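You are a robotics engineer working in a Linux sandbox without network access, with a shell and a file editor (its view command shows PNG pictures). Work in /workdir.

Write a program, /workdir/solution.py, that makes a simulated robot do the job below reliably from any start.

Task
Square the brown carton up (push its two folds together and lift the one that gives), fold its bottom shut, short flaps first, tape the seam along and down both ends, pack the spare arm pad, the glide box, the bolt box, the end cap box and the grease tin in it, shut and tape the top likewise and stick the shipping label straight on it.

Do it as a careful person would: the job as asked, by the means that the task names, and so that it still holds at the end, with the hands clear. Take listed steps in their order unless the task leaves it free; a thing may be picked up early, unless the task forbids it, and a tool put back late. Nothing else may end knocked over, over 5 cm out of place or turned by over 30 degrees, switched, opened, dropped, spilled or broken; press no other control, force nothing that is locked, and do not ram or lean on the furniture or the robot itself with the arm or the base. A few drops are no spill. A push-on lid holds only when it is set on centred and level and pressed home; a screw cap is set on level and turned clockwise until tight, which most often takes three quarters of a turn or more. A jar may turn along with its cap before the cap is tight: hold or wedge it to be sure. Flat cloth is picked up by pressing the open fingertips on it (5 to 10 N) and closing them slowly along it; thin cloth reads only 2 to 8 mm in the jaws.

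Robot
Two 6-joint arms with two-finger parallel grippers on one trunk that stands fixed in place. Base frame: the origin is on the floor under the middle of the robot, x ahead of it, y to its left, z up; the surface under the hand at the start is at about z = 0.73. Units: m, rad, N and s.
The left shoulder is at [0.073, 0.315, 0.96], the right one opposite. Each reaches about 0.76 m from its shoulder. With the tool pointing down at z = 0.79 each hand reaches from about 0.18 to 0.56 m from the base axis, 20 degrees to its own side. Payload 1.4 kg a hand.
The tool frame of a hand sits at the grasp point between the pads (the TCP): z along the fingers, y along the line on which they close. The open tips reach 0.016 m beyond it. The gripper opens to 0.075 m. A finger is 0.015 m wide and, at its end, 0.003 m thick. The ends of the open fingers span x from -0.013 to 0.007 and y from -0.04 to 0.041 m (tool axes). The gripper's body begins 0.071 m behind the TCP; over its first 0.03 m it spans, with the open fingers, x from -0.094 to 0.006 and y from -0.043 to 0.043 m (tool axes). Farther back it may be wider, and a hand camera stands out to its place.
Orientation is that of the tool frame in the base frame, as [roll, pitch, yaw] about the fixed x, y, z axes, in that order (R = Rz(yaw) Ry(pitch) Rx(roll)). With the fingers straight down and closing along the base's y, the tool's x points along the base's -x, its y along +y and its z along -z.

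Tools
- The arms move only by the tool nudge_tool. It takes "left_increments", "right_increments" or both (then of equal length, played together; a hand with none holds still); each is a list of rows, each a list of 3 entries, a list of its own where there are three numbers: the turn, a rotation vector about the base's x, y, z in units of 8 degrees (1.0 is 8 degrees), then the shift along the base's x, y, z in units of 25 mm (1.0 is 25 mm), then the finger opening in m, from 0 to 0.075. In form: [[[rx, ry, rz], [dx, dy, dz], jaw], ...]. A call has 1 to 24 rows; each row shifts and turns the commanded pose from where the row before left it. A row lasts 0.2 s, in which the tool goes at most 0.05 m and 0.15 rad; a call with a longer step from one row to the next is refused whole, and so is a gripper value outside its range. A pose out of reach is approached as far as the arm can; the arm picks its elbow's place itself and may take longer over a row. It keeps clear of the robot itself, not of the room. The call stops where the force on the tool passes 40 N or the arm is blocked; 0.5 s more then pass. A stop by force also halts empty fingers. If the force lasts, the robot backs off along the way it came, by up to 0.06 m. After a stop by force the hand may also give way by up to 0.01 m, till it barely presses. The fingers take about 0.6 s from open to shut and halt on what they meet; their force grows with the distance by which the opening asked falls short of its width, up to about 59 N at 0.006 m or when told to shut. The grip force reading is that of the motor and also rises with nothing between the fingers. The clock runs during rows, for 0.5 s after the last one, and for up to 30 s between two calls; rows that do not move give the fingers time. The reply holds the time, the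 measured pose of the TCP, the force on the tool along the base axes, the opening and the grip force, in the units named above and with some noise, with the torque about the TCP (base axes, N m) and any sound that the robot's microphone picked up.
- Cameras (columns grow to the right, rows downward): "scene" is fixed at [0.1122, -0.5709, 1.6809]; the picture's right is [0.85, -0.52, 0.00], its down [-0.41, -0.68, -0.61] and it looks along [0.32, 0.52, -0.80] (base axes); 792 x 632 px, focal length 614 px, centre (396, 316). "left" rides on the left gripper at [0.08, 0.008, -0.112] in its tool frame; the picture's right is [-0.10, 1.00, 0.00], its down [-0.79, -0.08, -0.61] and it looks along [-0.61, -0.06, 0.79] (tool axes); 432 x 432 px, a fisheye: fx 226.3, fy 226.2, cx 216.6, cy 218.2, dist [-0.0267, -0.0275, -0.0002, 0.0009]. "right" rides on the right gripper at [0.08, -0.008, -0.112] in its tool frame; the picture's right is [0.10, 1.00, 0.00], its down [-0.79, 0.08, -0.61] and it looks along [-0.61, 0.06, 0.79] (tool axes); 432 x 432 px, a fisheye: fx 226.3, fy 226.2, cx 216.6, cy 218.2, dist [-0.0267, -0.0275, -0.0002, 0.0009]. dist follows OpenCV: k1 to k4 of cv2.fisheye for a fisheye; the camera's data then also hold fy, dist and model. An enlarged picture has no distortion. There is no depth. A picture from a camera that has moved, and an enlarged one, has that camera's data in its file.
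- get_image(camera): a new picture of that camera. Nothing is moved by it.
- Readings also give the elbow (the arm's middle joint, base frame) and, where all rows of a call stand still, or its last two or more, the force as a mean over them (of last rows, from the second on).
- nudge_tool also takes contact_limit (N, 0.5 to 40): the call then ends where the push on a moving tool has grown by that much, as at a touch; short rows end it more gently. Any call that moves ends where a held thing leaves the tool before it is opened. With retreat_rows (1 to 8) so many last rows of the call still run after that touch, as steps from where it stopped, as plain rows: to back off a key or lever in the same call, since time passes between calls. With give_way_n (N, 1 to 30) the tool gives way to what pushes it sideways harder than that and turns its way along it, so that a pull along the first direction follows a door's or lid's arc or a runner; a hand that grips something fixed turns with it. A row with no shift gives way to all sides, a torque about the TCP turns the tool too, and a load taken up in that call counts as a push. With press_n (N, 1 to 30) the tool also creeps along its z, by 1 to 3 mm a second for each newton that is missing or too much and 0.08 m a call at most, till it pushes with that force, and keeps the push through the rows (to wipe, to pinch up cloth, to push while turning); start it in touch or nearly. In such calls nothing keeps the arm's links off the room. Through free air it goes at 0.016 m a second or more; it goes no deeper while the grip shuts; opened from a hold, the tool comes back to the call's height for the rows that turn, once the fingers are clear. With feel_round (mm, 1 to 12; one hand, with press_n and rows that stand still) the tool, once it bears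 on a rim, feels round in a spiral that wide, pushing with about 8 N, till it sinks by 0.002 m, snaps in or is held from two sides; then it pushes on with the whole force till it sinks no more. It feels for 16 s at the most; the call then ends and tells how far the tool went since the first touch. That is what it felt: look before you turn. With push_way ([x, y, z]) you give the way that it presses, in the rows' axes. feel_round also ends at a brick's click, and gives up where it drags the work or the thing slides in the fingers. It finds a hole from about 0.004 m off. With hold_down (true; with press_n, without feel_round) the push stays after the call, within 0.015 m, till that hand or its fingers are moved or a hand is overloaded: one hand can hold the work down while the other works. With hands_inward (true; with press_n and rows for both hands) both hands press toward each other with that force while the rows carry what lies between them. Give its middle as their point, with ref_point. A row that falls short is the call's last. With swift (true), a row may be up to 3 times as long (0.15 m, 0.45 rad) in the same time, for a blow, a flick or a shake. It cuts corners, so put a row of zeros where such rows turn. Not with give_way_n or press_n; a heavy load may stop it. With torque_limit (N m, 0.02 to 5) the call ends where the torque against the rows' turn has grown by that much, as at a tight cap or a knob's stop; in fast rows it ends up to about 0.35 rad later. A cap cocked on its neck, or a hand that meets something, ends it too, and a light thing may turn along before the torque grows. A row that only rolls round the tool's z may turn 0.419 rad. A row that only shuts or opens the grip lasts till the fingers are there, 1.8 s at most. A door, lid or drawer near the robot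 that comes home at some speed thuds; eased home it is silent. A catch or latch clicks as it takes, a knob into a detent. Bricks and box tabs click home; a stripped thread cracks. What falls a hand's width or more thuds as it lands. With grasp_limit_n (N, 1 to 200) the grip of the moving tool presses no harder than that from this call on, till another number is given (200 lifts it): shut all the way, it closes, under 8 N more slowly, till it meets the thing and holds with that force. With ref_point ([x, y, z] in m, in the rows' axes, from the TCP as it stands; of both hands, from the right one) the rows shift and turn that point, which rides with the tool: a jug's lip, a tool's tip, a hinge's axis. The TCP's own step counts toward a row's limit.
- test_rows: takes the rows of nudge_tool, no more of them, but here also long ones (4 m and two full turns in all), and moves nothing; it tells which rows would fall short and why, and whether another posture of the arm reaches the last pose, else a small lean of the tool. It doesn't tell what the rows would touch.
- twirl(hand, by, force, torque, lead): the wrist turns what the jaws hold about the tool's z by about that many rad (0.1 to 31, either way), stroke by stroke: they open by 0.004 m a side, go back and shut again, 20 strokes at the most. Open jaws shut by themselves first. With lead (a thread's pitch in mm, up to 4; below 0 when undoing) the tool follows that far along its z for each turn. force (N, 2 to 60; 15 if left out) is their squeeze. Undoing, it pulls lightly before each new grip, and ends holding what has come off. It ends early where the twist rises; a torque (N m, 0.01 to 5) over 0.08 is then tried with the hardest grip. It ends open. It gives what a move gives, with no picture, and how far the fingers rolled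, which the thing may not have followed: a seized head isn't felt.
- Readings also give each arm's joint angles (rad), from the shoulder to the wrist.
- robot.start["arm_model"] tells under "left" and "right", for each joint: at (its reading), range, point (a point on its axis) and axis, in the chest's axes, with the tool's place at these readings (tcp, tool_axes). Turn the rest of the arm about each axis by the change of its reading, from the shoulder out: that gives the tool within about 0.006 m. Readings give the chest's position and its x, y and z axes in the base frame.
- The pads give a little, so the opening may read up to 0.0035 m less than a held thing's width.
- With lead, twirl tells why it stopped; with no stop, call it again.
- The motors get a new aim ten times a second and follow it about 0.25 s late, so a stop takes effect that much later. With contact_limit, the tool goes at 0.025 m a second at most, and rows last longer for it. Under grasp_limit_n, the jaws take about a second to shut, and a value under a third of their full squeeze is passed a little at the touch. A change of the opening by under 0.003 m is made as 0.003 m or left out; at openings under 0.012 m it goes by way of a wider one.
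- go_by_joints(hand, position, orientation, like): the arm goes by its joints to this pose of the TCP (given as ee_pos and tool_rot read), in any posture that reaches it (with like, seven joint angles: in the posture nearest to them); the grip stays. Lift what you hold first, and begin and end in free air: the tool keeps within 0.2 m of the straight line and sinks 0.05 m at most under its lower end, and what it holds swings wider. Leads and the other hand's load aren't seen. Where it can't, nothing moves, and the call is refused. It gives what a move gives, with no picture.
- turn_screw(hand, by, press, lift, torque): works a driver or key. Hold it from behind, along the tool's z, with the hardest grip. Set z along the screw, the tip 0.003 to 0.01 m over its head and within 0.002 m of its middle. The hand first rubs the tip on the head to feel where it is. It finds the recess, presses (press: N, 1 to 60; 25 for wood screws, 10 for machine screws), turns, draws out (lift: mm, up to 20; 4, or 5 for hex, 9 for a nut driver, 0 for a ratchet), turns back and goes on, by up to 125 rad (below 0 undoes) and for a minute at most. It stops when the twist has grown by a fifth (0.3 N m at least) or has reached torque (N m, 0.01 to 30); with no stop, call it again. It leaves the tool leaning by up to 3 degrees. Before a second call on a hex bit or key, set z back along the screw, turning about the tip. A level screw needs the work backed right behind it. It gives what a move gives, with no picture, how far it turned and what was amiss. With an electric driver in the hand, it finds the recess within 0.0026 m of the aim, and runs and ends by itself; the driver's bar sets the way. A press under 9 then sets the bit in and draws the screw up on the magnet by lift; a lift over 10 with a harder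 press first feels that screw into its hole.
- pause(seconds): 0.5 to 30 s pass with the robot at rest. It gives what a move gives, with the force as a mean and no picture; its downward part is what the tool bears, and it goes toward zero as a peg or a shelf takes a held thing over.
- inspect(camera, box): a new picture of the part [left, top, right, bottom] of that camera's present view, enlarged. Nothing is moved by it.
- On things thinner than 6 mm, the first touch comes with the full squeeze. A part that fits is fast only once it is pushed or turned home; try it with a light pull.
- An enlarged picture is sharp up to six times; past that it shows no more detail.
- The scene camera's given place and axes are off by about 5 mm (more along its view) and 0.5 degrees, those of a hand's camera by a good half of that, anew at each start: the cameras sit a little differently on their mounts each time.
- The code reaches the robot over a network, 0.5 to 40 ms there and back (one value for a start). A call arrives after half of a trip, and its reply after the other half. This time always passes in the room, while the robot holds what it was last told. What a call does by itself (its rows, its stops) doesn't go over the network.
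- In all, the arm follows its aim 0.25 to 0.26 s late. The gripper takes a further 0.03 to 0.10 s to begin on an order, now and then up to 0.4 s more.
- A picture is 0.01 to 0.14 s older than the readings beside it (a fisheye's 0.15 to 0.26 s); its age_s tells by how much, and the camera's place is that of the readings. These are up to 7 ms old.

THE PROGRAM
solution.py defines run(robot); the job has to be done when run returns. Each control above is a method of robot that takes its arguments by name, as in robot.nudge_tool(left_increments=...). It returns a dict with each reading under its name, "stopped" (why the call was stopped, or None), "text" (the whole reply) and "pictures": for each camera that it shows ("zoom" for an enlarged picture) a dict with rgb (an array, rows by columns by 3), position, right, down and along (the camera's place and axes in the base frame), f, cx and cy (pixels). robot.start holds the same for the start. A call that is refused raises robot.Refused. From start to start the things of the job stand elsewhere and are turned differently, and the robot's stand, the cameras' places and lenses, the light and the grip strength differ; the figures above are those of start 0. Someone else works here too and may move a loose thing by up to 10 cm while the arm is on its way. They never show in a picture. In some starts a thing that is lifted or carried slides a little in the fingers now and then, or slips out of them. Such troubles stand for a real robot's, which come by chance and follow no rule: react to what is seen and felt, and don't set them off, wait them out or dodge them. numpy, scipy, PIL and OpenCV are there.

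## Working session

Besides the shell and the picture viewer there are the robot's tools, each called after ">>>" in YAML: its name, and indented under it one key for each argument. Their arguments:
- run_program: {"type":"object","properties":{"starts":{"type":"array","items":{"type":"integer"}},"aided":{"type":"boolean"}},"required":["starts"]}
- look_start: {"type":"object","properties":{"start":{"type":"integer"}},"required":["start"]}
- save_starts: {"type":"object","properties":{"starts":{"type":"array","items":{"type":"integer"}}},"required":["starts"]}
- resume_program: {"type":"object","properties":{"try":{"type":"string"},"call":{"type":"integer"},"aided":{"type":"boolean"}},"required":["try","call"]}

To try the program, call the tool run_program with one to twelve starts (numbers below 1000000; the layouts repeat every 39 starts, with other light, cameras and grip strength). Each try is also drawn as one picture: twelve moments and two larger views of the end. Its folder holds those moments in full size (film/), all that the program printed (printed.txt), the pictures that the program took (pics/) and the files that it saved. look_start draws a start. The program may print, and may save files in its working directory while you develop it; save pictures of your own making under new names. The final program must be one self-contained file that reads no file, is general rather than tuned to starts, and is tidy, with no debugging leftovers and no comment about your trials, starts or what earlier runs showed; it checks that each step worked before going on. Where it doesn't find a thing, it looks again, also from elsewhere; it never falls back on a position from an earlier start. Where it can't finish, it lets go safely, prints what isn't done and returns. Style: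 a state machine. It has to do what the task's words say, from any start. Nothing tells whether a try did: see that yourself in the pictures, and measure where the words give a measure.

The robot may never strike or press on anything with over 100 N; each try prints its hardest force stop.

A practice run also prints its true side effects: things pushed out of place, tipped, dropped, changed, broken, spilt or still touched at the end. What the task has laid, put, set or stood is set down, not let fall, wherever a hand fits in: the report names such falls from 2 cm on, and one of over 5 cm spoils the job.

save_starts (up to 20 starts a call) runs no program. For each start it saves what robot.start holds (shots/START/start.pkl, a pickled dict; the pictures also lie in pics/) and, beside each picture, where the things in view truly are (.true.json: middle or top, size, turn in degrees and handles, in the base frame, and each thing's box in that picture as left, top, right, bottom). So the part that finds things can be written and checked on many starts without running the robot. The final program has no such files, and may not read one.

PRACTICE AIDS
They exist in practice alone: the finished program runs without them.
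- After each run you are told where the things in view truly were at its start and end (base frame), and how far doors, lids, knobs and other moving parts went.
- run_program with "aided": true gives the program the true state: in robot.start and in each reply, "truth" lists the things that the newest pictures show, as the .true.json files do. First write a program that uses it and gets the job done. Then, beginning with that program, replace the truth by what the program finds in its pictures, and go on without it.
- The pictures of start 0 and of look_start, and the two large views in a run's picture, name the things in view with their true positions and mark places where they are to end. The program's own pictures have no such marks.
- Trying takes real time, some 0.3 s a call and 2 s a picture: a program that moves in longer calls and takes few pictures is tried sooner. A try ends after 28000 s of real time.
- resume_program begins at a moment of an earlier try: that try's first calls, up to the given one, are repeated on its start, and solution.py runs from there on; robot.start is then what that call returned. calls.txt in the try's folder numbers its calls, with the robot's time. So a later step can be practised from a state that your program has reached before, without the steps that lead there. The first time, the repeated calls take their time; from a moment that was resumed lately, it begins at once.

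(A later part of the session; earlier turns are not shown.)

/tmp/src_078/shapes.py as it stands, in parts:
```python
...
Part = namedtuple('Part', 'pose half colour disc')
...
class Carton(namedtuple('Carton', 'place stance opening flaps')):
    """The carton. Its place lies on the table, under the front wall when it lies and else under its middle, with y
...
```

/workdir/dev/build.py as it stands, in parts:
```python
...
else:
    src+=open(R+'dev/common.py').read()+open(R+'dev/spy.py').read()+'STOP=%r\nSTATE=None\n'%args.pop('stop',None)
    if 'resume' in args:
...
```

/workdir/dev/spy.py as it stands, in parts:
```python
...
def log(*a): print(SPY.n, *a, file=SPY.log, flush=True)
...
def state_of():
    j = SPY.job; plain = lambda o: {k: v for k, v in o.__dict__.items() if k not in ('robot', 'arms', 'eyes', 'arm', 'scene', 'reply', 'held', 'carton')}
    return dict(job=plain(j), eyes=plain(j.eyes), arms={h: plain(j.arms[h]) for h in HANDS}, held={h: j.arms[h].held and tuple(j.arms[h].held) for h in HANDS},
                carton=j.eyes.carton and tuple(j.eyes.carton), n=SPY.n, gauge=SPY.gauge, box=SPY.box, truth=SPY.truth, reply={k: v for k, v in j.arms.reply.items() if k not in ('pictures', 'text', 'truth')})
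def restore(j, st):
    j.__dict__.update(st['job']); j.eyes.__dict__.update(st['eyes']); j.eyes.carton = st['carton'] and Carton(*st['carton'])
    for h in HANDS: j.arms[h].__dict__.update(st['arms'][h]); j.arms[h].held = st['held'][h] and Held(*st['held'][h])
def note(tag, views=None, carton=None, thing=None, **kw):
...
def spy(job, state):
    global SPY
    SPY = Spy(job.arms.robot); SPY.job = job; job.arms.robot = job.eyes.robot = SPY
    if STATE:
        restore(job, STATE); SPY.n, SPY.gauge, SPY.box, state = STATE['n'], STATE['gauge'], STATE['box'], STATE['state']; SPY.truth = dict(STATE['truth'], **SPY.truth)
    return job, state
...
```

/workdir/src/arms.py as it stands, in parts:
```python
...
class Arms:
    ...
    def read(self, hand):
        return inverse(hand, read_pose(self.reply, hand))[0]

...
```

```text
truly, at the start (base frame, m): brown carton middle [0.421, -0.042, 0.732], turned -89.0 degrees; spare arm pad middle [0.422, 0.282, 0.754], turned 93.0 degrees; brown carton inside top [0.376, -0.043, 0.818], turned -89.0 degrees; glide box middle [0.634, 0.255, 0.761], turned 93.0 degrees; bolt box middle [0.539, 0.244, 0.757], turned 93.0 degrees; end cap box middle [0.628, 0.349, 0.759], turned -177.0 degrees; grease tin middle [0.524, 0.338, 0.757], turned 93.0 degrees; shipping label middle [0.517, -0.55, 0.817], turned -91.0 degrees; brown carton back bottom flap middle [0.33, -0.213, 0.742], turned to 0.0 degrees (shut 90.0, open 0.0); brown carton front bottom flap middle [0.327, -0.044, 0.732], turned to 0.0 degrees (shut 90.0, open 0.0); brown carton left bottom flap middle [0.331, -0.008, 0.739], turned to 0.0 degrees (shut 90.0, open 0.0); teal work t-shirt middle [0.477, 0.572, 0.774], its own corners (two of the hem, then the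 upper outer ends) [[0.383, 0.564, 0.734], [0.488, 0.592, 0.732], [0.397, 0.444, 0.742], [0.408, 0.632, 0.731]], the middle of its top edge [0.588, 0.54, 0.734], 12% lying open; brown carton back wall middle [0.423, -0.212, 0.742], turned to 178.0 degrees (shut 90.0, open 0.0); brown carton left wall middle [0.42, -0.007, 0.739], turned to 2.0 degrees (shut 90.0, open 0.0); brown carton back top flap middle [0.517, -0.211, 0.742], turned to 0.0 degrees (shut 90.0, open 0.0); brown carton front top flap middle [0.515, -0.041, 0.732], turned to 0.0 degrees (shut 90.0, open 0.0)
truly, at the end (base frame, m): brown carton middle [0.421, -0.042, 0.732], turned -89.0 degrees; spare arm pad middle [0.422, 0.282, 0.754], turned 93.0 degrees; brown carton inside top [0.376, -0.043, 0.818], turned -89.0 degrees; glide box middle [0.634, 0.255, 0.761], turned 93.0 degrees; bolt box middle [0.539, 0.244, 0.757], turned 93.0 degrees; end cap box middle [0.628, 0.349, 0.759], turned -177.0 degrees; grease tin middle [0.524, 0.338, 0.757], turned 93.0 degrees; shipping label middle [0.517, -0.55, 0.817], turned -91.0 degrees; red tape gun middle [0.498, -0.395, 0.771], turned -1.0 degrees; teal work t-shirt middle [0.477, 0.572, 0.774], its own corners (two of the hem, then the upper outer ends) [[0.383, 0.564, 0.734], [0.488, 0.592, 0.732], [0.397, 0.444, 0.742], [0.408, 0.632, 0.731]], the middle of its top edge [0.588, 0.54, 0.734], 12% lying open; brown carton right bottom flap middle [0.334, -0.249, 0.735], turned to -0.0 degrees (shut 90.0, open 0.0); packing board middle [0.503, -0.48, 0.736], turned -91.0 degrees; brown carton back bottom flap middle [0.33, -0.213, 0.742], turned to 0.0 degrees (shut 90.0, open 0.0); label feeder middle [0.543, -0.55, 0.779], turned -91.0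 degrees; brown carton back wall middle [0.423, -0.212, 0.742], turned to 178.0 degrees (shut 90.0, open 0.0); order board middle [0.517, 0.288, 0.736], turned 93.0 degrees
truly, parts that move: brown carton back bottom flap turns from 90 (shut) to 0 (open) degrees: 0 at the start, 0 to 0 on the way, 0 at the end; brown carton front bottom flap turns from 90 (shut) to 0 (open) degrees: 0 at the start, 0 to 0 on the way, 0 at the end; brown carton left bottom flap turns from 90 (shut) to 0 (open) degrees: 0 at the start, 0 to 0 on the way, 0 at the end; brown carton back wall turns from 90 (shut) to 0 (open) degrees: 178 at the start, 178 to 178 on the way, 178 at the end; brown carton left wall turns from 90 (shut) to 0 (open) degrees: 2 at the start, 2 to 2 on the way, 2 at the end; brown carton back top flap turns from 90 (shut) to 0 (open) degrees: 0 at the start, 0 to 0 on the way, 0 at the end; brown carton front top flap turns from 90 (shut) to 0 (open) degrees: 0 at the start, 0 to 0 on the way, 0 at the end; brown carton right bottom flap turns from 90 (shut) to 0 (open) degrees: -0 at the start, -0 to -0 on the way, -0 at the end
Traceback (most recent call last):
  File "solution.py", line 2067, in run
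    state = mark(state)  # dev
  File "solution.py", line 2189, in mark
    SPY.marks[state] = pickle.loads(pickle.dumps(dict(state_of(), state=state))); pickle.dump(SPY.marks, open('marks.pkl', 'wb')); log('== %s t=%.0f' % (state, SPY.clock))
                                    ~~~~~~~~~~~~^^^^^^^^^^^^^^^^^^^^^^^^^^^^^^^
_pickle.PicklingError: Can't pickle <class '<run_path>.Part'>: import of module '<run_path>' failed

start 16: the program crashed; ended at 33 s after 23 calls; force stops 0; side effects: none; picture: runs/079_start16/film.png
truly, at the start (base frame, m): brown carton middle [0.509, 0.004, 0.732], turned -103.0 degrees; spare arm pad middle [0.727, 0.26, 0.754], turned -100.0 degrees; brown carton inside top [0.465, 0.014, 0.818], turned -103.0 degrees; glide box middle [0.528, 0.337, 0.761], turned -100.0 degrees; bolt box middle [0.622, 0.325, 0.757], turned -100.0 degrees; end cap box middle [0.511, 0.243, 0.759], turned -10.0 degrees; grease tin middle [0.615, 0.23, 0.757], turned -100.0 degrees; shipping label middle [0.588, -0.559, 0.817], turned -88.0 degrees; brown carton back bottom flap middle [0.379, -0.14, 0.742], turned to 0.0 degrees (shut 90.0, open 0.0); brown carton right bottom flap middle [0.375, -0.175, 0.735], turned to -0.0 degrees (shut 90.0, open 0.0); brown carton front bottom flap middle [0.418, 0.025, 0.732], turned to 0.0 degrees (shut 90.0, open 0.0); brown carton left bottom flap middle [0.429, 0.058, 0.739], turned to 0.0 degrees (shut 90.0, open 0.0); teal work t-shirt middle [0.527, 0.572, 0.774], its own corners (two of the hem, then the upper outer ends) [[0.433, 0.564, 0.734], [0.538, 0.592, 0.732], [0.447, 0.444, 0.742], [0.458, 0.632, 0.731]], the middle of its top edge [0.638, 0.54, 0.734], 12% lying open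; brown carton back wall middle [0.47, -0.162, 0.742], turned to 178.0 degrees (shut 90.0, open 0.0); brown carton right wall middle [0.462, -0.196, 0.735], turned to 2.0 degrees (shut 90.0, open 0.0); brown carton left wall middle [0.517, 0.038, 0.739], turned to 2.0 degrees (shut 90.0, open 0.0)
truly, at the end (base frame, m): spare arm pad middle [0.727, 0.26, 0.754], turned -100.0 degrees; brown carton inside top [0.465, 0.014, 0.818], turned -103.0 degrees; glide box middle [0.528, 0.337, 0.761], turned -100.0 degrees; bolt box middle [0.622, 0.325, 0.757], turned -100.0 degrees; end cap box middle [0.511, 0.243, 0.759], turned -10.0 degrees; grease tin middle [0.615, 0.23, 0.757], turned -100.0 degrees; shipping label middle [0.588, -0.559, 0.817], turned -88.0 degrees; teal work t-shirt middle [0.527, 0.572, 0.774], its own corners (two of the hem, then the upper outer ends) [[0.433, 0.564, 0.734], [0.538, 0.592, 0.732], [0.447, 0.444, 0.742], [0.458, 0.632, 0.731]], the middle of its top edge [0.638, 0.54, 0.734], 12% lying open; red tape gun middle [0.562, -0.405, 0.771], turned 2.0 degrees; brown carton right bottom flap middle [0.375, -0.175, 0.735], turned to -0.0 degrees (shut 90.0, open 0.0); packing board middle [0.571, -0.49, 0.736], turned -88.0 degrees; brown carton right wall middle [0.462, -0.196, 0.735], turned to 2.0 degrees (shut 90.0, open 0.0); brown carton back bottom flap middle [0.379, -0.14, 0.742], turned to 0.0 degrees (shut 90.0, open 0.0); label feeder middle [0.614, -0.558, 0.779], turned -88.0 degrees; brown carton back wall middle [0.47, -0.162, 0.742], turned to 178.0 degrees (shut 90.0, open 0.0); brown carton right top flap middle [0.55, -0.216, 0.735], turned to -0.0 degrees (shut 90.0, open 0.0)
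truly, parts that move: brown carton back bottom flap turns from 90 (shut) to 0 (open) degrees: 0 at the start, 0 to 0 on the way, 0 at the end; brown carton right bottom flap turns from 90 (shut) to 0 (open) degrees: -0 at the start, -0 to -0 on the way, -0 at the end; brown carton front bottom flap turns from 90 (shut) to 0 (open) degrees: 0 at the start, 0 to 0 on the way, 0 at the end; brown carton left bottom flap turns from 90 (shut) to 0 (open) degrees: 0 at the start, 0 to 0 on the way, 0 at the end; brown carton back wall turns from 90 (shut) to 0 (open) degrees: 178 at the start, 178 to 178 on the way, 178 at the end; brown carton right wall turns from 90 (shut) to 0 (open) degrees: 2 at the start, 2 to 2 on the way, 2 at the end; brown carton left wall turns from 90 (shut) to 0 (open) degrees: 2 at the start, 2 to 2 on the way, 2 at the end; brown carton right top flap turns from 90 (shut) to 0 (open) degrees: -0 at the start, -0 to -0 on the way, -0 at the end
Traceback (most recent call last):
  File "solution.py", line 2067, in run
    state = mark(state)  # dev
  File "solution.py", line 2189, in mark
    SPY.marks[state] = pickle.loads(pickle.dumps(dict(state_of(), state=state))); pickle.dump(SPY.marks, open('marks.pkl', 'wb')); log('== %s t=%.0f' % (state, SPY.clock))
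                                    ~~~~~~~~~~~~^^^^^^^^^^^^^^^^^^^^^^^^^^^^^^^
_pickle.PicklingError: Can't pickle <class '<run_path>.Part'>: import of module '<run_path>' failed

start 18: the program did not end by itself; ended at 32 s after 23 calls; force stops 0; side effects: none; picture: runs/079_start18/film.png
truly, at the start (base frame, m): brown carton middle [0.422, 0.003, 0.732], turned -58.0 degrees; spare arm pad middle [0.556, 0.267, 0.754], turned -96.0 degrees; brown carton inside top [0.385, -0.021, 0.818], turned -58.0 degrees; glide box middle [0.351, 0.328, 0.761], turned -96.0 degrees; bolt box middle [0.446, 0.324, 0.757], turned -96.0 degrees; end cap box middle [0.341, 0.234, 0.759], turned -6.0 degrees; grease tin middle [0.446, 0.228, 0.757], turned -96.0 degrees; shipping label middle [0.485, -0.565, 0.817], turned -90.0 degrees; brown carton front bottom flap middle [0.343, -0.047, 0.732], turned to 0.0 degrees (shut 90.0, open 0.0); brown carton left bottom flap middle [0.328, -0.015, 0.739], turned to 0.0 degrees (shut 90.0, open 0.0); brown carton back bottom flap middle [0.434, -0.19, 0.742], turned to 0.0 degrees (shut 90.0, open 0.0); brown carton left wall middle [0.404, 0.033, 0.739], turned to 2.0 degrees (shut 90.0, open 0.0); brown carton right bottom flap middle [0.456, -0.218, 0.735], turned to -0.0 degrees (shut 90.0, open 0.0); brown carton back wall middle [0.513, -0.14, 0.742], turned to 178.0 degrees (shut 90.0, open 0.0); brown carton right wall middle [0.532, -0.17, 0.735], turned to 2.0 degrees (shut 90.0, open 0.0); teal work t-shirt middle [0.427, 0.573, 0.774], its own corners (two of the hem, then the upper outer ends) [[0.333, 0.564, 0.734], [0.437, 0.592, 0.732], [0.346, 0.444, 0.742], [0.358, 0.632, 0.731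]], the middle of its top edge [0.537, 0.54, 0.734], 12% lying open
truly, at the end (base frame, m): brown carton middle [0.422, 0.003, 0.732], turned -58.0 degrees; spare arm pad middle [0.556, 0.267, 0.754], turned -96.0 degrees; brown carton inside top [0.385, -0.021, 0.818], turned -58.0 degrees; glide box middle [0.351, 0.328, 0.761], turned -96.0 degrees; bolt box middle [0.446, 0.324, 0.757], turned -96.0 degrees; end cap box middle [0.341, 0.234, 0.759], turned -6.0 degrees; grease tin middle [0.446, 0.228, 0.757], turned -96.0 degrees; shipping label middle [0.485, -0.565, 0.817], turned -90.0 degrees; red tape gun middle [0.463, -0.41, 0.771], turned 0.0 degrees; teal work t-shirt middle [0.427, 0.573, 0.774], its own corners (two of the hem, then the upper outer ends) [[0.333, 0.564, 0.734], [0.437, 0.592, 0.732], [0.346, 0.444, 0.742], [0.358, 0.632, 0.731]], the middle of its top edge [0.537, 0.54, 0.734], 12% lying open; packing board middle [0.47, -0.495, 0.736], turned -90.0 degrees; label feeder middle [0.511, -0.565, 0.779], turned -90.0 degrees; order board middle [0.461, 0.277, 0.736], turned -96.0 degrees; brown carton right bottom flap middle [0.456, -0.218, 0.735], turned to -0.0 degrees (shut 90.0, open 0.0); brown carton back bottom flap middle [0.434, -0.19, 0.742], turned to 0.0 degrees (shut 90.0, open 0.0); brown carton right wall middle [0.532, -0.17, 0.735], turned to 2.0 degrees (shut 90.0, open 0.0)
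truly, parts that move: brown carton front bottom flap turns from 90 (shut) to 0 (open) degrees: 0 at the start, 0 to 0 on the way, 0 at the end; brown carton left bottom flap turns from 90 (shut) to 0 (open) degrees: 0 at the start, 0 to 0 on the way, 0 at the end; brown carton back bottom flap turns from 90 (shut) to 0 (open) degrees: 0 at the start, 0 to 0 on the way, 0 at the end; brown carton left wall turns from 90 (shut) to 0 (open) degrees: 2 at the start, 2 to 2 on the way, 2 at the end; brown carton right bottom flap turns from 90 (shut) to 0 (open) degrees: -0 at the start, -0 to -0 on the way, -0 at the end; brown carton back wall turns from 90 (shut) to 0 (open) degrees: 178 at the start, 178 to 178 on the way, 178 at the end; brown carton right wall turns from 90 (shut) to 0 (open) degrees: 2 at the start, 2 to 2 on the way, 2 at the end; brown carton left top flap turns from 90 (shut) to 0 (open) degrees: 0 at the start, 0 to 0 on the way, 0 at the end

start 19: the program did not end by itself; ended at 32 s after 23 calls; force stops 0; side effects: none; picture: runs/079_start19/film.png
truly, at the start (base frame, m): brown carton middle [0.422, 0.183, 0.732], turned -85.0 degrees; spare arm pad middle [0.581, 0.434, 0.754], turned -98.0 degrees; brown carton inside top [0.378, 0.179, 0.818], turned -85.0 degrees; glide box middle [0.379, 0.504, 0.761], turned -98.0 degrees; bolt box middle [0.473, 0.495, 0.757], turned -98.0 degrees; end cap box middle [0.365, 0.41, 0.759], turned -8.0 degrees; grease tin middle [0.47, 0.399, 0.757], turned -98.0 degrees; shipping label middle [0.483, -0.366, 0.817], turned -107.0 degrees; brown carton back bottom flap middle [0.344, 0.006, 0.742], turned to 0.0 degrees (shut 90.0, open 0.0); brown carton back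 wall middle [0.438, 0.014, 0.742], turned to 178.0 degrees (shut 90.0, open 0.0); brown carton front bottom flap middle [0.329, 0.175, 0.732], turned to 0.0 degrees (shut 90.0, open 0.0); brown carton left bottom flap middle [0.33, 0.21, 0.739], turned to 0.0 degrees (shut 90.0, open 0.0); brown carton left wall middle [0.419, 0.218, 0.739], turned to 2.0 degrees (shut 90.0, open 0.0); brown carton back top flap middle [0.531, 0.023, 0.742], turned to 0.0 degrees (shut 90.0, open 0.0); teal work t-shirt middle [0.477, 0.772, 0.774], its own corners (two of the hem, then the upper outer ends) [[0.383, 0.764, 0.734], [0.488, 0.792, 0.732], [0.397, 0.644, 0.742], [0.408, 0.832, 0.731]], the middle of its top edge [0.588, 0.74, 0.734], 12% lying open; brown carton front top flap middle [0.516, 0.192, 0.732], turned to 0.0 degrees (shut 90.0, open 0.0)
truly, at the end (base frame, m): brown carton middle [0.422, 0.183, 0.732], turned -85.0 degrees; spare arm pad middle [0.581, 0.434, 0.754], turned -98.0 degrees; brown carton inside top [0.378, 0.179, 0.818], turned -85.0 degrees; glide box middle [0.379, 0.504, 0.761], turned -98.0 degrees; bolt box middle [0.473, 0.495, 0.757], turned -98.0 degrees; end cap box middle [0.365, 0.41, 0.759], turned -8.0 degrees; grease tin middle [0.47, 0.399, 0.757], turned -98.0 degrees; shipping label middle [0.483, -0.366, 0.817], turned -107.0 degrees; label feeder middle [0.507, -0.373, 0.779], turned -107.0 degrees; order board middle [0.487, 0.448, 0.736], turned -98.0 degrees; packing board middle [0.488, -0.294, 0.736], turned -107.0 degrees; brown carton left bottom flap middle [0.33, 0.21, 0.739], turned to 0.0 degrees (shut 90.0, open 0.0); brown carton left wall middle [0.419, 0.218, 0.739], turned to 2.0 degrees (shut 90.0,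 open 0.0); brown carton front bottom flap middle [0.329, 0.175, 0.732], turned to 0.0 degrees (shut 90.0, open 0.0); brown carton left top flap middle [0.509, 0.226, 0.739], turned to 0.0 degrees (shut 90.0, open 0.0); red tape gun middle [0.507, -0.211, 0.771], turned -17.0 degrees
truly, parts that move: brown carton back bottom flap turns from 90 (shut) to 0 (open) degrees: 0 at the start, 0 to 0 on the way, 0 at the end; brown carton back wall turns from 90 (shut) to 0 (open) degrees: 178 at the start, 178 to 178 on the way, 178 at the end; brown carton front bottom flap turns from 90 (shut) to 0 (open) degrees: 0 at the start, 0 to 0 on the way, 0 at the end; brown carton left bottom flap turns from 90 (shut) to 0 (open) degrees: 0 at the start, 0 to 0 on the way, 0 at the end; brown carton left wall turns from 90 (shut) to 0 (open) degrees: 2 at the start, 2 to 2 on the way, 2 at the end; brown carton back top flap turns from 90 (shut) to 0 (open) degrees: 0 at the start, 0 to 0 on the way, 0 at the end; brown carton front top flap turns from 90 (shut) to 0 (open) degrees: 0 at the start, 0 to 0 on the way, 0 at the end; brown carton left top flap turns from 90 (shut) to 0 (open) degrees: 0 at the start, 0 to 0 on the way, 0 at the end
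```

```bash
cd /workdir; python3 - <<'E'
p='dev/spy.py'; s=open(p).read()
s=s.replace("if k not in ('robot', 'arms', 'eyes', 'arm', 'scene', 'reply', 'held', 'carton')}","if k not in ('robot', 'arms', 'eyes', 'arm', 'scene', 'reply', 'held', 'carton', 'leaflet')}")
s=s.replace("carton=j.eyes.carton and tuple(j.eyes.carton), n=","leaflet=[tuple(p) for p in j.eyes.leaflet], carton=j.eyes.carton and tuple(j.eyes.carton), n=")
s=s.replace("j.eyes.carton = st['carton'] and Carton(*st['carton'])\n","j.eyes.carton = st['carton'] and Carton(*st['carton']); j.eyes.leaflet = [Part(*p) for p in st.get('leaflet', [])]\n")
s+='''def guarded(f):
    def g(*a, **k):
        try: return f(*a, **k)
        except Trouble: raise
        except Exception as e: log('DEVFAIL', f.__name__, repr(e)[:150]); return a[0] if f.__name__ == 'mark' else 0
    return g
note, say, peek, mark = map(guarded, (note, say, peek, mark))
'''
open(p,'w').write(s)
E
for n in 0 1 2 4 6 7 9 12 13 16 18 19; do echo -n "$n "; grep -h 'leaflet' runs/079_start$n/log.txt; done; python3 dev/build.py; rm -rf runs/079_*/pics; df -h /workdir | tail -1
```

```text
0 23 leaflet met 0.66 at [0.67 0.03] turn 3.46
1 2 23 leaflet met 0.53 at [0.74 -0.09] turn -2.95
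4 23 leaflet met 0.60 at [0.73 -0.05] turn -2.07
6 7 9 23 leaflet met 0.57 at [0.76 -0.01] turn -3.20
12 23 leaflet met 0.66 at [0.70 -0.14] turn -7.17
13 23 leaflet met 0.62 at [0.72 -0.15] turn -5.71
16 23 leaflet met 0.57 at [0.72 -0.07] turn -0.14
18 19 /dev/vda        252G  4.3G   77G   6% /
```

>>> run_program:
  starts: [7,13]
  aided: true

```text
start 7: the program ran to its end; ended at 324 s after 242 calls; force stops 0; side effects: none; picture: runs/080_start7/film.png
truly, at the start (base frame, m): spare arm pad middle [0.51, 0.264, 0.754], turned -94.0 degrees; brown carton inside top [0.335, -0.021, 0.818], turned -65.0 degrees; glide box middle [0.303, 0.317, 0.761], turned -94.0 degrees; bolt box middle [0.398, 0.316, 0.757], turned -94.0 degrees; end cap box middle [0.297, 0.222, 0.759], turned -4.0 degrees; grease tin middle [0.402, 0.22, 0.757], turned -94.0 degrees; shipping label middle [0.425, -0.549, 0.817], turned -89.0 degrees; brown carton front bottom flap middle [0.291, -0.042, 0.732], turned to 0.0 degrees (shut 90.0, open 0.0); brown carton left bottom flap middle [0.279, -0.008, 0.739], turned to 0.0 degrees (shut 90.0, open 0.0); brown carton left wall middle [0.361, 0.03, 0.739], turned to 2.0 degrees (shut 90.0, open 0.0); brown carton back bottom flap middle [0.363, -0.195, 0.742], turned to 0.0 degrees (shut 90.0, open 0.0); brown carton left top flap middle [0.442, 0.069, 0.739], turned to 0.0 degrees (shut 90.0, open 0.0); order board middle [0.415, 0.27, 0.736], turned -94.0 degrees; brown carton right bottom flap middle [0.382, -0.225, 0.735], turned to -0.0 degrees (shut 90.0, open 0.0); brown carton back wall middle [0.448, -0.155, 0.742], turned to 178.0 degrees (shut 90.0, open 0.0); brown carton front top flap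 middle [0.46, 0.039, 0.732], turned to 0.0 degrees (shut 90.0, open 0.0)
truly, at the end (base frame, m): brown carton middle [0.46, -0.054, 0.732], turned -54.0 degrees; spare arm pad middle [0.51, 0.264, 0.754], turned -94.0 degrees; brown carton inside top [0.424, -0.081, 0.818], turned -54.0 degrees; glide box middle [0.303, 0.317, 0.761], turned -94.0 degrees; bolt box middle [0.398, 0.316, 0.757], turned -94.0 degrees; end cap box middle [0.297, 0.222, 0.759], turned -4.0 degrees; grease tin middle [0.402, 0.22, 0.757], turned -94.0 degrees; shipping label middle [0.425, -0.549, 0.817], turned -89.0 degrees; red tape gun middle [0.271, -0.493, 0.771], turned 28.0 degrees; teal work t-shirt middle [0.377, 0.572, 0.774], its own corners (two of the hem, then the upper outer ends) [[0.283, 0.564, 0.734], [0.388, 0.592, 0.732], [0.297, 0.444, 0.742], [0.308, 0.632, 0.731]], the middle of its top edge [0.488, 0.54, 0.734], 12% lying open; packing board middle [0.408, -0.479, 0.736], turned -89.0 degrees; label feeder middle [0.451, -0.548, 0.779], turned -89.0 degrees; brown carton back bottom flap middle [0.413, -0.148, 0.897], turned to 1.5 degrees (shut 90.0, open 0.0); brown carton right bottom flap middle [0.473, -0.225, 0.815], turned to 1.0 degrees (shut 90.0, open 0.0); order board middle [0.415, 0.27, 0.736], turned -94.0 degrees; brown carton right wall middle [0.546, -0.172, 0.815], turned to 73.6 degrees (shut 90.0, open 0.0)
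truly, parts that move: brown carton front bottom flap turns from 90 (shut) to 0 (open) degrees: 0 at the start, 0 to 3 on the way, 1.2 at the end; brown carton left bottom flap turns from 90 (shut) to 0 (open) degrees: 0 at the start, -0.7 to 4.2 on the way, 1.4 at the end; brown carton left wall turns from 90 (shut) to 0 (open) degrees: 2 at the start, 2 to 135 on the way, 73.6 at the end; brown carton back bottom flap turns from 90 (shut) to 0 (open) degrees: 0 at the start, -0.4 to 2.4 on the way, 1.5 at the end; brown carton left top flap turns from 90 (shut) to 0 (open) degrees: 0 at the start, 0 to 0 on the way, 0 at the end; brown carton right bottom flap turns from 90 (shut) to 0 (open) degrees: -0 at the start, -1.9 to 1.2 on the way, 1 at the end; brown carton back wall turns from 90 (shut) to 0 (open) degrees: 178 at the start, 45 to 178 on the way, 106.4 at the end; brown carton front top flap turns from 90 (shut) to 0 (open) degrees: 0 at the start, 0 to 1 on the way, 1 at the end
stand_up: a flap slipped out of the jaws
stand_up: a hand fell short of its place
stand_up: a hand fell short of its place
stand_up: a hand fell short of its place
Not done: fold the bottom shut, tape the bottom, pack the spare arm pad, pack the glide box, pack the bolt box, pack the end cap box, pack the grease tin, put the order board back, fold the top shut, tape the top, put the tape gun back, stick the label on.

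start 13: the program ran to its end; ended at 309 s after 222 calls; force stops 0; side effects: none; picture: runs/080_start13/film.png
truly, at the start (base frame, m): brown carton middle [0.421, -0.042, 0.732], turned -89.0 degrees; spare arm pad middle [0.422, 0.282, 0.754], turned 93.0 degrees; brown carton inside top [0.376, -0.043, 0.818], turned -89.0 degrees; glide box middle [0.634, 0.255, 0.761], turned 93.0 degrees; bolt box middle [0.539, 0.244, 0.757], turned 93.0 degrees; end cap box middle [0.628, 0.349, 0.759], turned -177.0 degrees; grease tin middle [0.524, 0.338, 0.757], turned 93.0 degrees; shipping label middle [0.517, -0.55, 0.817], turned -91.0 degrees; brown carton back bottom flap middle [0.33, -0.213, 0.742], turned to 0.0 degrees (shut 90.0, open 0.0); brown carton front bottom flap middle [0.327, -0.044, 0.732], turned to 0.0 degrees (shut 90.0, open 0.0); brown carton left bottom flap middle [0.331, -0.008, 0.739], turned to 0.0 degrees (shut 90.0, open 0.0); teal work t-shirt middle [0.477, 0.572, 0.774], its own corners (two of the hem, then the upper outer ends) [[0.383, 0.564, 0.734], [0.488, 0.592, 0.732], [0.397, 0.444, 0.742], [0.408, 0.632, 0.731]], the middle of its top edge [0.588, 0.54, 0.734], 12% lying open; brown carton back wall middle [0.423, -0.212, 0.742], turned to 178.0 degrees (shut 90.0, open 0.0); brown carton left wall middle [0.42, -0.007, 0.739], turned to 2.0 degrees (shut 90.0, open 0.0); brown carton back top flap middle [0.517, -0.211, 0.742], turned to 0.0 degrees (shut 90.0, open 0.0); brown carton front top flap middle [0.515, -0.041, 0.732], turned to 0.0 degrees (shut 90.0, open 0.0)
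truly, at the end (base frame, m): brown carton middle [0.525, -0.043, 0.732], turned -88.0 degrees; spare arm pad middle [0.422, 0.282, 0.754], turned 93.0 degrees; brown carton inside top [0.481, -0.045, 0.818], turned -88.0 degrees; glide box middle [0.634, 0.255, 0.761], turned 93.0 degrees; bolt box middle [0.539, 0.244, 0.757], turned 93.0 degrees; end cap box middle [0.628, 0.349, 0.759], turned -177.0 degrees; grease tin middle [0.524, 0.338, 0.757], turned 93.0 degrees; shipping label middle [0.517, -0.55, 0.817], turned -91.0 degrees; red tape gun middle [0.36, -0.509, 0.771], turned 32.0 degrees; teal work t-shirt middle [0.477, 0.572, 0.774], its own corners (two of the hem, then the upper outer ends) [[0.383, 0.564, 0.734], [0.488, 0.592, 0.732], [0.397, 0.444, 0.742], [0.408, 0.632, 0.731]], the middle of its top edge [0.588, 0.54, 0.734], 12% lying open; brown carton right bottom flap middle [0.44, -0.182, 0.817], turned to -0.0 degrees (shut 90.0, open 0.0); packing board middle [0.503, -0.48, 0.736], turned -91.0 degrees; label feeder middle [0.543, -0.55, 0.779], turned -91.0 degrees; order board middle [0.517, 0.288, 0.736], turned 93.0 degrees; brown carton right wall middle [0.53, -0.179, 0.817], turned to 80.3 degrees (shut 90.0, open 0.0); brown carton back bottom flap middle [0.432, -0.075, 0.904], turned to -0.6 degrees (shut 90.0, open 0.0)
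truly, parts that move: brown carton back bottom flap turns from 90 (shut) to 0 (open) degrees: 0 at the start, -0.8 to 1.9 on the way, -0.6 at the end; brown carton front bottom flap turns from 90 (shut) to 0 (open) degrees: 0 at the start, 0 to 1 on the way, 0.9 at the end; brown carton left bottom flap turns from 90 (shut) to 0 (open) degrees: 0 at the start, -1.4 to 0.8 on the way, -1.2 at the end; brown carton back wall turns from 90 (shut) to 0 (open) degrees: 178 at the start, 45 to 178 on the way, 99.7 at the end; brown carton left wall turns from 90 (shut) to 0 (open) degrees: 2 at the start, 2 to 95.9 on the way, 80.3 at the end; brown carton back top flap turns from 90 (shut) to 0 (open) degrees: 0 at the start, 0 to 0.1 on the way, 0.1 at the end; brown carton front top flap turns from 90 (shut) to 0 (open) degrees: 0 at the start, 0 to 1 on the way, 1 at the end; brown carton right bottom flap turns from 90 (shut) to 0 (open) degrees: -0 at the start, -2.5 to -0 on the way, -0 at the end
stand_up: a flap slipped out of the jaws
stand_up: a flap slipped out of the jaws
stand_up: a flap slipped out of the jaws
stand_up: a flap slipped out of the jaws
Not done: fold the bottom shut, tape the bottom, pack the spare arm pad, pack the glide box, pack the bolt box, pack the end cap box, pack the grease tin, put the order board back, fold the top shut, tape the top, put the tape gun back, stick the label on.
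```

```bash
cd /workdir; dev/g 080_start13 '== stand_up' 200 | head -34; echo; dev/g 080_start7 '== stand_up' 200 | head -24; for n in 1 6 7 18 19; do echo "-- $n"; tail -2 runs/079_start$n/log.txt | cut -c1-200; cat runs/079_start$n/printed.txt | tail -3; done
```

```text
134 == stand_up t=173
138 carton met [0.49] at 0.529 -0.048 -3 open 85 flaps 1/1/0/0 err [-0.1 0.4 0.5] -0.4 tilt -0 open 84.3 bot 0/0/-0/-0
145    pinch l dp [-2 -1 -1] F [ 0.2 0.5 -0. ] jaw 0.0
145    pinch r dp [-2 -2 -3] F [0. 0. 0.3] jaw 0.0
146    carried l dp [-4 0 0] F [0.2 0.5 0.9] jaw 0.0
146    carried r dp [0 0 0] F [-0.1 -0.1 0.3] jaw 0.0
147    carried T[0.548 -0.060 0.817] a[1.00 -0.03 -0.00] b-2 tilt 0 open 81.1 bot 0/0/-1/-0 F [0 1 1] [0 0 0]
148    TROUBLE stand_up a flap slipped out of the jaws T[0.548 -0.060 0.817] a[1.00 -0.03 -0.00] b-2 tilt 0 open 81.1 bot 0/0/-1/-0 F [0 1 1] [0 0 0]
148 == recover t=196
157 carton met [0.35 0.35 0.46 0.82 0.82 0.09] at 0.547 -0.046 -2 open 81 flaps 0/0/-1/0 err [-1. 0.2 0.5] 0.0 tilt 0 open 81.1 bot 0/0/-1/-0
157 == stand_up t=205
161 carton met [0.48] at 0.550 -0.047 -1 open 71 flaps 0/1/-1/-0 err [ 2.8 -0.8 0.4] -0.3 tilt 0 open 71.3 bot 0/1/-1/-0
168    pinch l dp [ 0 -2 -3] F [-0.5 0.4 0.3] jaw 0.0
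168    pinch r dp [-1 2 1] F [ 1.5 0. -1. ] jaw 0.0
169    carried l dp [-1 -1 -3] F [0. 0.4 1.4] jaw 0.0
169    carried r dp [-1 3 1] F [ 0.2 -0.6 -0.4] jaw 0.0
170    carried T[0.571 -0.083 0.810] a[1.00 -0.02 0.00] b-1 tilt 0 open 64.2 bot 0/-1/-0/0 F [0 0 1] [ 0 -1 0]
171    TROUBLE stand_up a flap slipped out of the jaws T[0.571 -0.083 0.810] a[1.00 -0.02 0.00] b-1 tilt 0 open 64.2 bot 0/-1/-0/0 F [0 0 1] [ 0 -1 0]
171 == recover t=228
180 carton met [0.34 0.38 0.80 0.80 0.48 0.07] at 0.571 -0.045 -1 open 64 flaps -0/0/-1/-0 err [-1.4 0.2 -0.1] 0.1 tilt 0 open 64.2 bot 0/-1/-0/0
180 == stand_up t=238
184 carton met [0.55] at 0.576 -0.045 -2 open 59 flaps 1/0/-1/-0 err [ 1.1 -2. -1.4] 0.2 tilt 0 open 60.8 bot 0/-1/2/0
191    pinch l dp [-1 0 -1] F [ 0. 0.2 -0.3] jaw 0.0
191    pinch r dp [1 1 3] F [ 2.5 0.8 -2.3] jaw 2.9
192    carried l dp [ 0 -3 -4] F [-0.2 0.6 1.8] jaw 0.0
192    carried r dp [3 0 0] F [-0.8 -0.1 0.9] jaw 2.9
193    carried T[0.478 -0.058 0.885] a[0.74 -0.06 -0.67] b-5 tilt 0 open 91.3 bot 0/-1/1/-1 F [0 1 2] [-1 0 1]
194    TROUBLE stand_up a flap slipped out of the jaws T[0.478 -0.058 0.885] a[0.74 -0.06 -0.67] b-5 tilt 0 open 91.3 bot 0/-1/1/-1 F [0 1 2] [-1 0 1]
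194 == recover t=262
203 carton met [0.11 0.20 0.23 0.36 0.34 0.10 0.33 0.34 0.44 0.82 0.82 0.14] at 0.490 -0.046 -0 open 84 flaps 0/-0/-1/-0 err [-1.1 0.5 0.5] -0.0 tilt 0 open 84.4 bot 0/-1/-1/-0
203 == stand_up t=272
207 carton met [0.70] at 0.491 -0.047 -1 open 84 flaps 2/-1/-1/0 err [-0.3 0.6 0.4] -0.1 tilt -0 open 84.2 bot 1/-1/-1/-0
213    pinch l dp [-1 -2 0] F [0.2 0.4 0.2] jaw 0.0
213    pinch r dp [0 0 0] F [-2.1 -0.3 1.1] jaw 0.0

136 == stand_up t=173
140 carton met [0.61] at 0.506 -0.037 11 open 85 flaps 0/0/0/-0 err [ 0.3 -0.2 0.6] -0.2 tilt -0 open 83.7 bot 0/0/0/-0
147    pinch l dp [0 1 1] F [ 0.4 -0.3 -0.7] jaw 2.5
147    pinch r dp [ 0 -1 -1] F [-1.1 -0. 0.6] jaw 2.8
148    carried l dp [ 2 -3 2] F [-0.1 0.5 -0.7] jaw 2.5
148    carried r dp [ 3 -1 0] F [-0.6 0.3 0.6] jaw 2.8
149    carried T[0.465 -0.052 0.885] a[0.69 0.01 -0.72] b1 tilt -0 open 88.9 bot 0/1/2/1 F [ 0 0 -1] [-1 0 1]
156    carried l dp [ 0 -1 3] F [-0.1 0.1 -0.3] jaw 0.0
156    carried r dp [ 7 1 13] F [-0.3 0.2 -2.9] jaw 0.0
157    carried T[0.458 -0.050 0.818] a[0.93 0.37 -0.00] b21 tilt -0 open 83.7 bot 0/1/-0/1 F [0 0 0] [ 0 0 -3]
158    TROUBLE stand_up a flap slipped out of the jaws T[0.458 -0.050 0.818] a[0.93 0.37 -0.00] b21 tilt -0 open 83.7 bot 0/1/-0/1 F [0 0 0] [ 0 0 -3]
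158 == recover t=212
167 carton met [0.32 0.34 0.26 0.77 0.80 0.07] at 0.454 -0.041 21 open 84 flaps 0/0/-0/0 err [-1. 0.3 0.7] -0.6 tilt -0 open 83.7 bot 0/1/-0/1
167 == stand_up t=222
168    ! nudge_tool {'left hand out of reach, approached as far as the arm can': "row 13 (row 13: the arm would meet the robot's body; short by 0.023 m and 0.07 rad)"}
169    TROUBLE stand_up a hand fell short of its place T[0.463 -0.063 0.815] a[0.93 0.38 -0.00] b22 tilt -0 open 74.3 bot 1/1/-0/1 F [0 0 0] [0 0 0]
169 == recover t=228
182 carton met [0.33 0.33 0.59 0.76 0.76 0.13] at 0.453 -0.041 22 open 72 flaps 1/0/-1/1 err [-1.8 0.5 0.4] -0.5 tilt 0 open 72.3 bot 1/1/-0/1
182 == stand_up t=242
183    ! nudge_tool {'left hand out of reach, approached as far as the arm can': "row 14 (row 14: the arm would meet the robot's body; short by 0.02 m and 0.052 rad)"}
184    TROUBLE stand_up a hand fell short of its place T[0.466 -0.079 0.809] a[0.91 0.42 -0.00] b25 tilt 0 open 62.5 bot 1/2/-0/1 F [0 0 0] [0 0 0]
184 == recover t=248
197 carton met [0.33 0.31 0.72 0.73 0.30 0.09] at 0.445 -0.040 25 open 59 flaps 0/0/-1/1 err [-4.1 2.3 -0.9] -0.1 tilt 0 open 60.5 bot 1/2/-0/1
197 == square_up t=263
-- 1
23 survey met 0.69 gauge  -1.9  -3.9  -0.2 mm  0.1 deg | spare -2 0 -0 | glide -4 -1 1 | bolt  -2 -0 -0 | end c -2 -1 1 | greas -1 -0 0 | label -2 -1 -1 | gun -1 0 -0 | packi -2 0 -0 | feede -3 1 -0 |
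-- 6
23 survey met 0.72 gauge  -3.6   0.1   0.2 mm  0.0 deg | spare -3 1 -2 | glide -0 3 -0 | bolt  0 3 -1 | end c -1 3 -1 | greas -0 4 0 | label -1 2 -0 | order -2 3 -0 | feede -2 2 -1 | packi -0 1 -0 | g
-- 7
23 survey met 0.73 gauge  -0.8  -0.1  -0.1 mm  0.2 deg | spare -1 1 -0 | glide -2 0 1 | bolt  -2 0 1 | end c -1 -0 1 | greas -1 1 0 | label -2 -0 -0 | order -2 1 1 | gun -2 -0 0 | packi -2 0 -0 | feed
-- 18
23 survey met 0.69 gauge  -3.5   0.4  -0.0 mm -0.0 deg | spare -3 1 -0 | glide -3 1 1 | bolt  -3 -0 1 | end c -2 -0 1 | greas -2 1 0 | label -1 -1 0 | gun -1 -1 1 | packi -2 -1 0 | feede -2 -0 0 | ord
-- 19
23 survey met 0.71 gauge  -3.0   2.5   0.4 mm  0.0 deg | spare -2 3 -1 | glide -2 3 -0 | bolt  -1 3 -1 | end c -1 3 -0 | greas -1 4 0 | label -1 3 -0 | feede -1 3 0 | order -2 3 -0 | packi -1 1 -0 | g
```

```bash
cd /workdir; free -m; cat /sys/fs/cgroup/memory.max /sys/fs/cgroup/memory.peak /sys/fs/cgroup/memory.events 2>/dev/null; dmesg 2>/dev/null | grep -i -E 'oom|killed' | tail -5; grep -h 'carried T' runs/078_start*/log.txt | cut -c1-90 | head -4; sed -n '/^class View/,$p' src/vision.py
```

```text
               total        used        free      shared  buff/cache   available
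Mem:            3984         340        3518          13         354        3643
Swap:              0           0           0
142    carried T[0.453 0.003 0.887] a[0.66 0.01 -0.75] b1 tilt -0 open 88.5 bot 1/1/0/1 to
150    carried T[0.427 0.001 0.869] a[0.02 0.02 -1.00] b55 tilt -0 open 89.0 bot 1/-1/0/1 
160    carried T[0.453 -0.021 0.889] a[0.65 -0.01 -0.76] b0 tilt -1 open 89.2 bot 1/1/0/0 
168    carried T[0.426 -0.018 0.867] a[0.02 -0.00 -1.00] b51 tilt -1 open 90.5 bot 1/-0/0/
class View:
    """One picture: its camera, its colours, and where the robot hides the scene."""

    def __init__(self, picture, pose=None):
        told = frame(np.column_stack([picture[k] for k in ('right', 'down', 'along')]), picture['position'])
        self.pose = told if pose is None else pose
        self.focal = vec(picture['f'], picture.get('fy', picture['f']))
        self.centre = vec(picture['cx'], picture['cy'])
        self.bulge = picture['dist'] if picture.get('model') == 'fisheye' else None
        logs = np.log(cv2.GaussianBlur(picture['rgb'].astype(np.float32), (0, 0), 0.6) + 8)
        self.tints = np.dstack([logs[..., 0] - logs[..., 1], logs[..., 2] - logs[..., 1], logs[..., 1]])
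        self.shares, self.trust = [], 1.0
        self.free = np.zeros(logs.shape[:2], np.uint8)
        self.free[2:-2, 2:-2] = 1
        if self.bulge is not None:
            v, u = np.indices(self.free.shape)
            self.free[np.hypot(u - self.centre[0], v - self.centre[1]) > 0.98 * self.focal[0]] = 0

    def bent(self, angle):
        k, square = self.bulge, angle * angle
        return 1 + square * (k[0] + square * (k[1] + square * (k[2] + square * k[3])))

    def project(self, points, pose=None):
        pose = self.pose if pose is None else pose
        p = (np.atleast_2d(points) - pose[:3, 3]) @ pose[:3, :3]
        if self.bulge is None:
            return self.centre + self.focal * p[..., :2] / np.maximum(p[..., 2:], 1e-3)
        r = np.hypot(p[..., :1], p[..., 1:2]) + 1e-12
        angle = np.minimum(np.arctan2(r, p[..., 2:]), 1.4)
        return self.centre + self.focal * p[..., :2] * (angle * self.bent(angle) / r)

    def rays(self, pixels, pose=None):
        pose = self.pose if pose is None else pose
        p = (np.atleast_2d(pixels) - self.centre) / self.focal
        r = np.hypot(p[:, :1], p[:, 1:]) + 1e-12
        angle = np.arctan(r)
        for _ in range(0 if self.bulge is None else 6):
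            angle = np.minimum(r / self.bent(angle), 1.4)
        return np.hstack([p / r * np.sin(angle), np.cos(angle)]) @ pose[:3, :3].T

    def hide(self, points):
        """Masks what lies behind a convex piece of the robot."""
        if ((points - self.pose[:3, 3]) @ self.pose[:3, 2]).min() > 0.005:
            hull = cv2.convexHull(np.clip(self.project(points), -5000, 5000).astype(np.int32))
            cv2.fillConvexPoly(self.free, hull, 0)

    def hide_balls(self, balls, margin):
        ring = np.exp(1j * np.arange(10) * np.pi / 5)[:, None]
        for ball in balls:
            axes = tool(ball[:3], ball[:3] - self.pose[:3, 3], self.pose[:3, 0])
            self.hide(ball[:3] + (ball[3] + margin) * (ring.real * axes[:3, 0] + ring.imag * axes[:3, 1]))

    def sample(self, pixels, layer=None):
        """Colours at pixels given in a table of any shape, and whether the scene shows there."""
        layer = self.tints if layer is None else layer
        count = pixels.size // 2
        at = np.resize(pixels.astype(np.float32), (count // 1024 + 1, 1024, 2))
        values = cv2.remap(layer, at, None, cv2.INTER_LINEAR).reshape(-1, *layer.shape[2:])[:count]
        free = cv2.remap(self.free, at, None, cv2.INTER_NEAREST).ravel()[:count]
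        return values.reshape(pixels.shape[:-1] + layer.shape[2:]), free.reshape(pixels.shape[:-1]) > 0

    def table_grey(self):
        """The commonest colour on the table's top."""
        spots = np.stack(np.meshgrid(np.arange(0.27, 0.75, 0.01), np.arange(-0.6, 0.6, 0.01), [TABLE]), -1)
        tints, free = self.sample(self.project(spots.reshape(-1, 3)))
        tints = tints[free & (tints[:, 2] > 4.2)]
        mode = np.zeros(3)
        for width in (0.15, 0.1, 0.06, 0.04, 0.03, 0.03):
            weight = np.exp(-((tints - mode)[:, :2] ** 2).sum(1) / (2 * width ** 2)) + 1e-12
            mode = weight @ tints / weight.sum()
        return mode.astype(np.float32)

    def share(self, colour):
        """A picture of how clearly each pixel has this colour and no other."""
        if not self.shares:
            like = [likeness(self.tints, c).astype(np.float32) for c in range(len(COLOURS))]
            self.shares = [one * one / (sum(like) + 0.05) for one in like]
        return self.shares[colour]


def likeness(tints, colour):
    """How like a colour (or one colour for each row) these balanced tints are, from 0 to 1."""
    off = (tints - COLOURS[colour]) / STRAY[colour]
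    off[..., 2] *= np.where(off[..., 2] < 0, SHADE[colour], 1)
    return np.exp(-(off ** 2).sum(-1) / 2)


def linear(tints):
    """Tints as amounts of light, which mix evenly across an edge; brightness counts less than hue."""
    return np.exp(tints[..., 2:]) * np.concatenate([np.exp(tints[..., :2]) - 1, 0 * tints[..., 2:] + 0.25], -1)


class Outline:
    """The edges of some parts that show from a place, with the colours that belong on their two sides."""

    def __init__(self, origin, focal, parts, others, spacing):
        found = [edge_points(part, spacing) for part in parts]
        self.owner = np.concatenate([np.full(len(points), i) for i, (points, _) in enumerate(found)])
        self.local, ways = (np.vstack(column) for column in zip(*found))
        self.ways = np.einsum('nij,nj->ni', np.array([part.pose[:3, :3] for part in parts])[self.owner], ways)
        rays = self.points(parts) - origin
        distance = np.linalg.norm(rays, axis=1)
        rays /= distance[:, None]
        self.across = np.cross(rays, self.ways)
        self.across /= np.linalg.norm(self.across, axis=1)[:, None] + 1e-9
        fan = np.vstack([rays + pixels / focal * self.across for pixels in (0, -1.6, 1.6)])
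        depth, colour, face = (a.reshape(3, -1, *a.shape[1:]) for a in cast(parts + others, origin, fan))
        self.sides = colour[1:].T
        crease = np.abs((face[1] * face[2]).sum(1)) < 0.9
        leap = np.abs(depth[1] - depth[2]) > 0.12 * distance
        self.keep((depth[0] > distance - 0.0015) & ((colour[1] != colour[2]) | crease | leap))

    def keep(self, chosen):
        for name in ('owner', 'local', 'ways', 'across', 'sides'):
            setattr(self, name, getattr(self, name)[chosen])

    def points(self, parts):
        poses = np.array([part.pose for part in parts])[self.owner]
        return np.einsum('nij,nj->ni', poses[:, :3, :3], self.local) + poses[:, :3, 3]

    def lay_on(self, view, pose, parts):
        """Keeps what the picture can show, and gives its pixels and their normals."""
        self.keep(view.sample(view.project(self.points(parts), pose))[1])
        points = self.points(parts)
        pixels = view.project(points, pose)
        along = view.project(points + 0.002 * self.ways, pose) - pixels
        return pixels, along[:, ::-1] * [-1, 1] / (np.linalg.norm(along, axis=1)[:, None] + 1e-9)


def match(view, pixels, normals, sides, spread):
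    """For each edge point: how far along its normal the picture has such an edge, and how sure that is."""
    reach = int(2.5 * spread) + 1
    steps = np.arange(-reach - 3, reach + 4.0)
    tints, free = view.sample(pixels[:, None] + steps[:, None] * normals[:, None])
    before, after = (tints[:, :-6] + tints[:, 1:-5]) / 2, (tints[:, 6:] + tints[:, 5:-1]) / 2
    fits = likeness(before, sides[:, :1]) * likeness(after, sides[:, 1:])
    contrast = linear(COLOURS[sides[:, 1]]) - linear(COLOURS[sides[:, 0]])
    size, values = (contrast ** 2).sum(1)[:, None], linear(tints)
    slope = np.where(size > 0, ((values[:, 2:] - values[:, :-2]) @ contrast[:, :, None])[..., 0] / (size + 1e-9),
                     2.5 * np.abs(tints[:, 2:, 2] - tints[:, :-2, 2]))
    low, middle, high = slope[:, 1:-3], slope[:, 2:-2], slope[:, 3:-1]
    peak = (middle >= low) & (middle > high) & free[:, :-6] & free[:, 6:]
    offsets = steps[3:-3] + (high - low) / np.maximum(2 * (2 * middle - low - high), 1e-6) * peak
    score = peak * np.sqrt(fits) * np.clip(middle / 0.25, 0, 1) ** 2 * np.exp(-offsets ** 2 / (2 * spread ** 2))
    best = np.arange(len(score)), score.argmax(1)
    return offsets[best], score[best] / (score.sum(1) + 0.08)


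def nudged(pose, x):
    """A pose shifted by x[:3] and turned by x[3:], both along its own axes."""
    return pose @ frame(rot(x[3:]), x[:3])


def fit(build, x, sigma, views, others=(), spreads=(6, 4, 3, 2, 1.5, 1.3), spacing=0.01, likely=None):
    """Moves the numbers x till the parts and cameras that build(x) gives agree with the pictures' edges.

    Returns them, and the share of the outline that was met."""
    likely, x, sigma = (np.array(a, float) for a in (x if likely is None else likely, x, sigma))
    for spread in spreads:
        parts, poses = build(x)
        tried = [build(x + 1e-3 * step) for step in np.diag(sigma)]
        rows = []
        for i, view in enumerate(views):
            outline = Outline(poses[i][:3, 3], view.focal[0], parts, list(others), spacing)
            pixels, normals = outline.lay_on(view, poses[i], parts)
            slopes = [((view.project(outline.points(p), c[i]) - pixels) * normals).sum(1) * 1e3 for p, c in tried]
            rows.append(np.column_stack([*slopes, *match(view, pixels, normals, outline.sides, spread), np.full(len(pixels), view.trust)]))
        rows = np.vstack(rows)
        slopes, (offset, sure, trust) = rows[:, :-3], rows[:, -3:].T
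        step = np.zeros(len(x))
        for width in (2 * spread, spread, 0.6 * spread, 0.6 * spread):
            weight = trust * sure / (1 + ((offset - slopes @ step) / width) ** 2) ** 2 / (1 + spread) ** 2
            firmness = (slopes.T * weight) @ slopes + np.eye(len(x))
            step = np.linalg.solve(firmness, slopes.T @ (weight * offset) - (x - likely) / sigma)
        x = x + step * sigma
    met = (sure > 0.4) & (np.abs(offset - slopes @ step) < 1.15 * spreads[-1])
    return x, met.sum() / (len(met) + 5)


def colour_scores(parts, centre, views, moves, blur):
    """For each move (x, y, yaw about the centre): how well the moved parts lie over their colours, up to about 0.7."""
    total, count = np.zeros(len(moves)), 1e-9
    cos, sin = np.cos(moves[:, 2:]), np.sin(moves[:, 2:])
    spacing = max(np.linalg.norm(part.half) for part in parts) / 7
    for view in views:
        outline = Outline(view.pose[:3, 3], view.focal[0], parts, [], spacing)
        points = outline.points(parts) - centre
        pixels = blur * view.focal[0] / np.linalg.norm(centre - view.pose[:3, 3])
        for colour in {part.colour for part in parts}:
            inward = (outline.sides == colour) @ [-1, 1]
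            chosen = inward != 0
            layer = cv2.GaussianBlur(view.share(colour), (0, 0), 0.6 * pixels)
            seen = []
            for way in (1, -1):
                p = points[chosen] + way * blur * inward[chosen, None] * outline.across[chosen]
                p = np.stack([cos * p[:, 0] - sin * p[:, 1] + moves[:, :1], sin * p[:, 0] + cos * p[:, 1] + moves[:, 1:2],
                              0 * cos + p[:, 2]], -1)
                seen.append(view.sample(view.project(p + centre), layer))
            total += ((seen[0][0] - seen[1][0]) * (seen[0][1] & seen[1][1])).sum(1)
            count += chosen.sum()
    return total / count


def search(parts, centre, views, reach, swing):
    """The move on the table, within reach and swing, that lays the parts best over their colours, and its score."""
    size = max(np.linalg.norm((part.pose[:3, 3] - centre)[:2]) + np.linalg.norm(part.half[:2]) for part in parts)
    best, spans = np.zeros(3), vec(reach, reach, swing)
    for step in (0.015, 0.005):
        steps = vec(step, step, min(0.3, 1.3 * step / size))
        axes = [np.linspace(-span, span, 2 * int(np.ceil(span / s)) + 1) for span, s in zip(spans, steps)]
        moves = best + np.stack(np.meshgrid(*axes), -1).reshape(-1, 3)
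        scores = colour_scores(parts, centre, views, moves, 0.003 + 0.5 * step)
        best, spans = moves[scores.argmax()], np.minimum(steps, spans)
    return best, scores.max()
```

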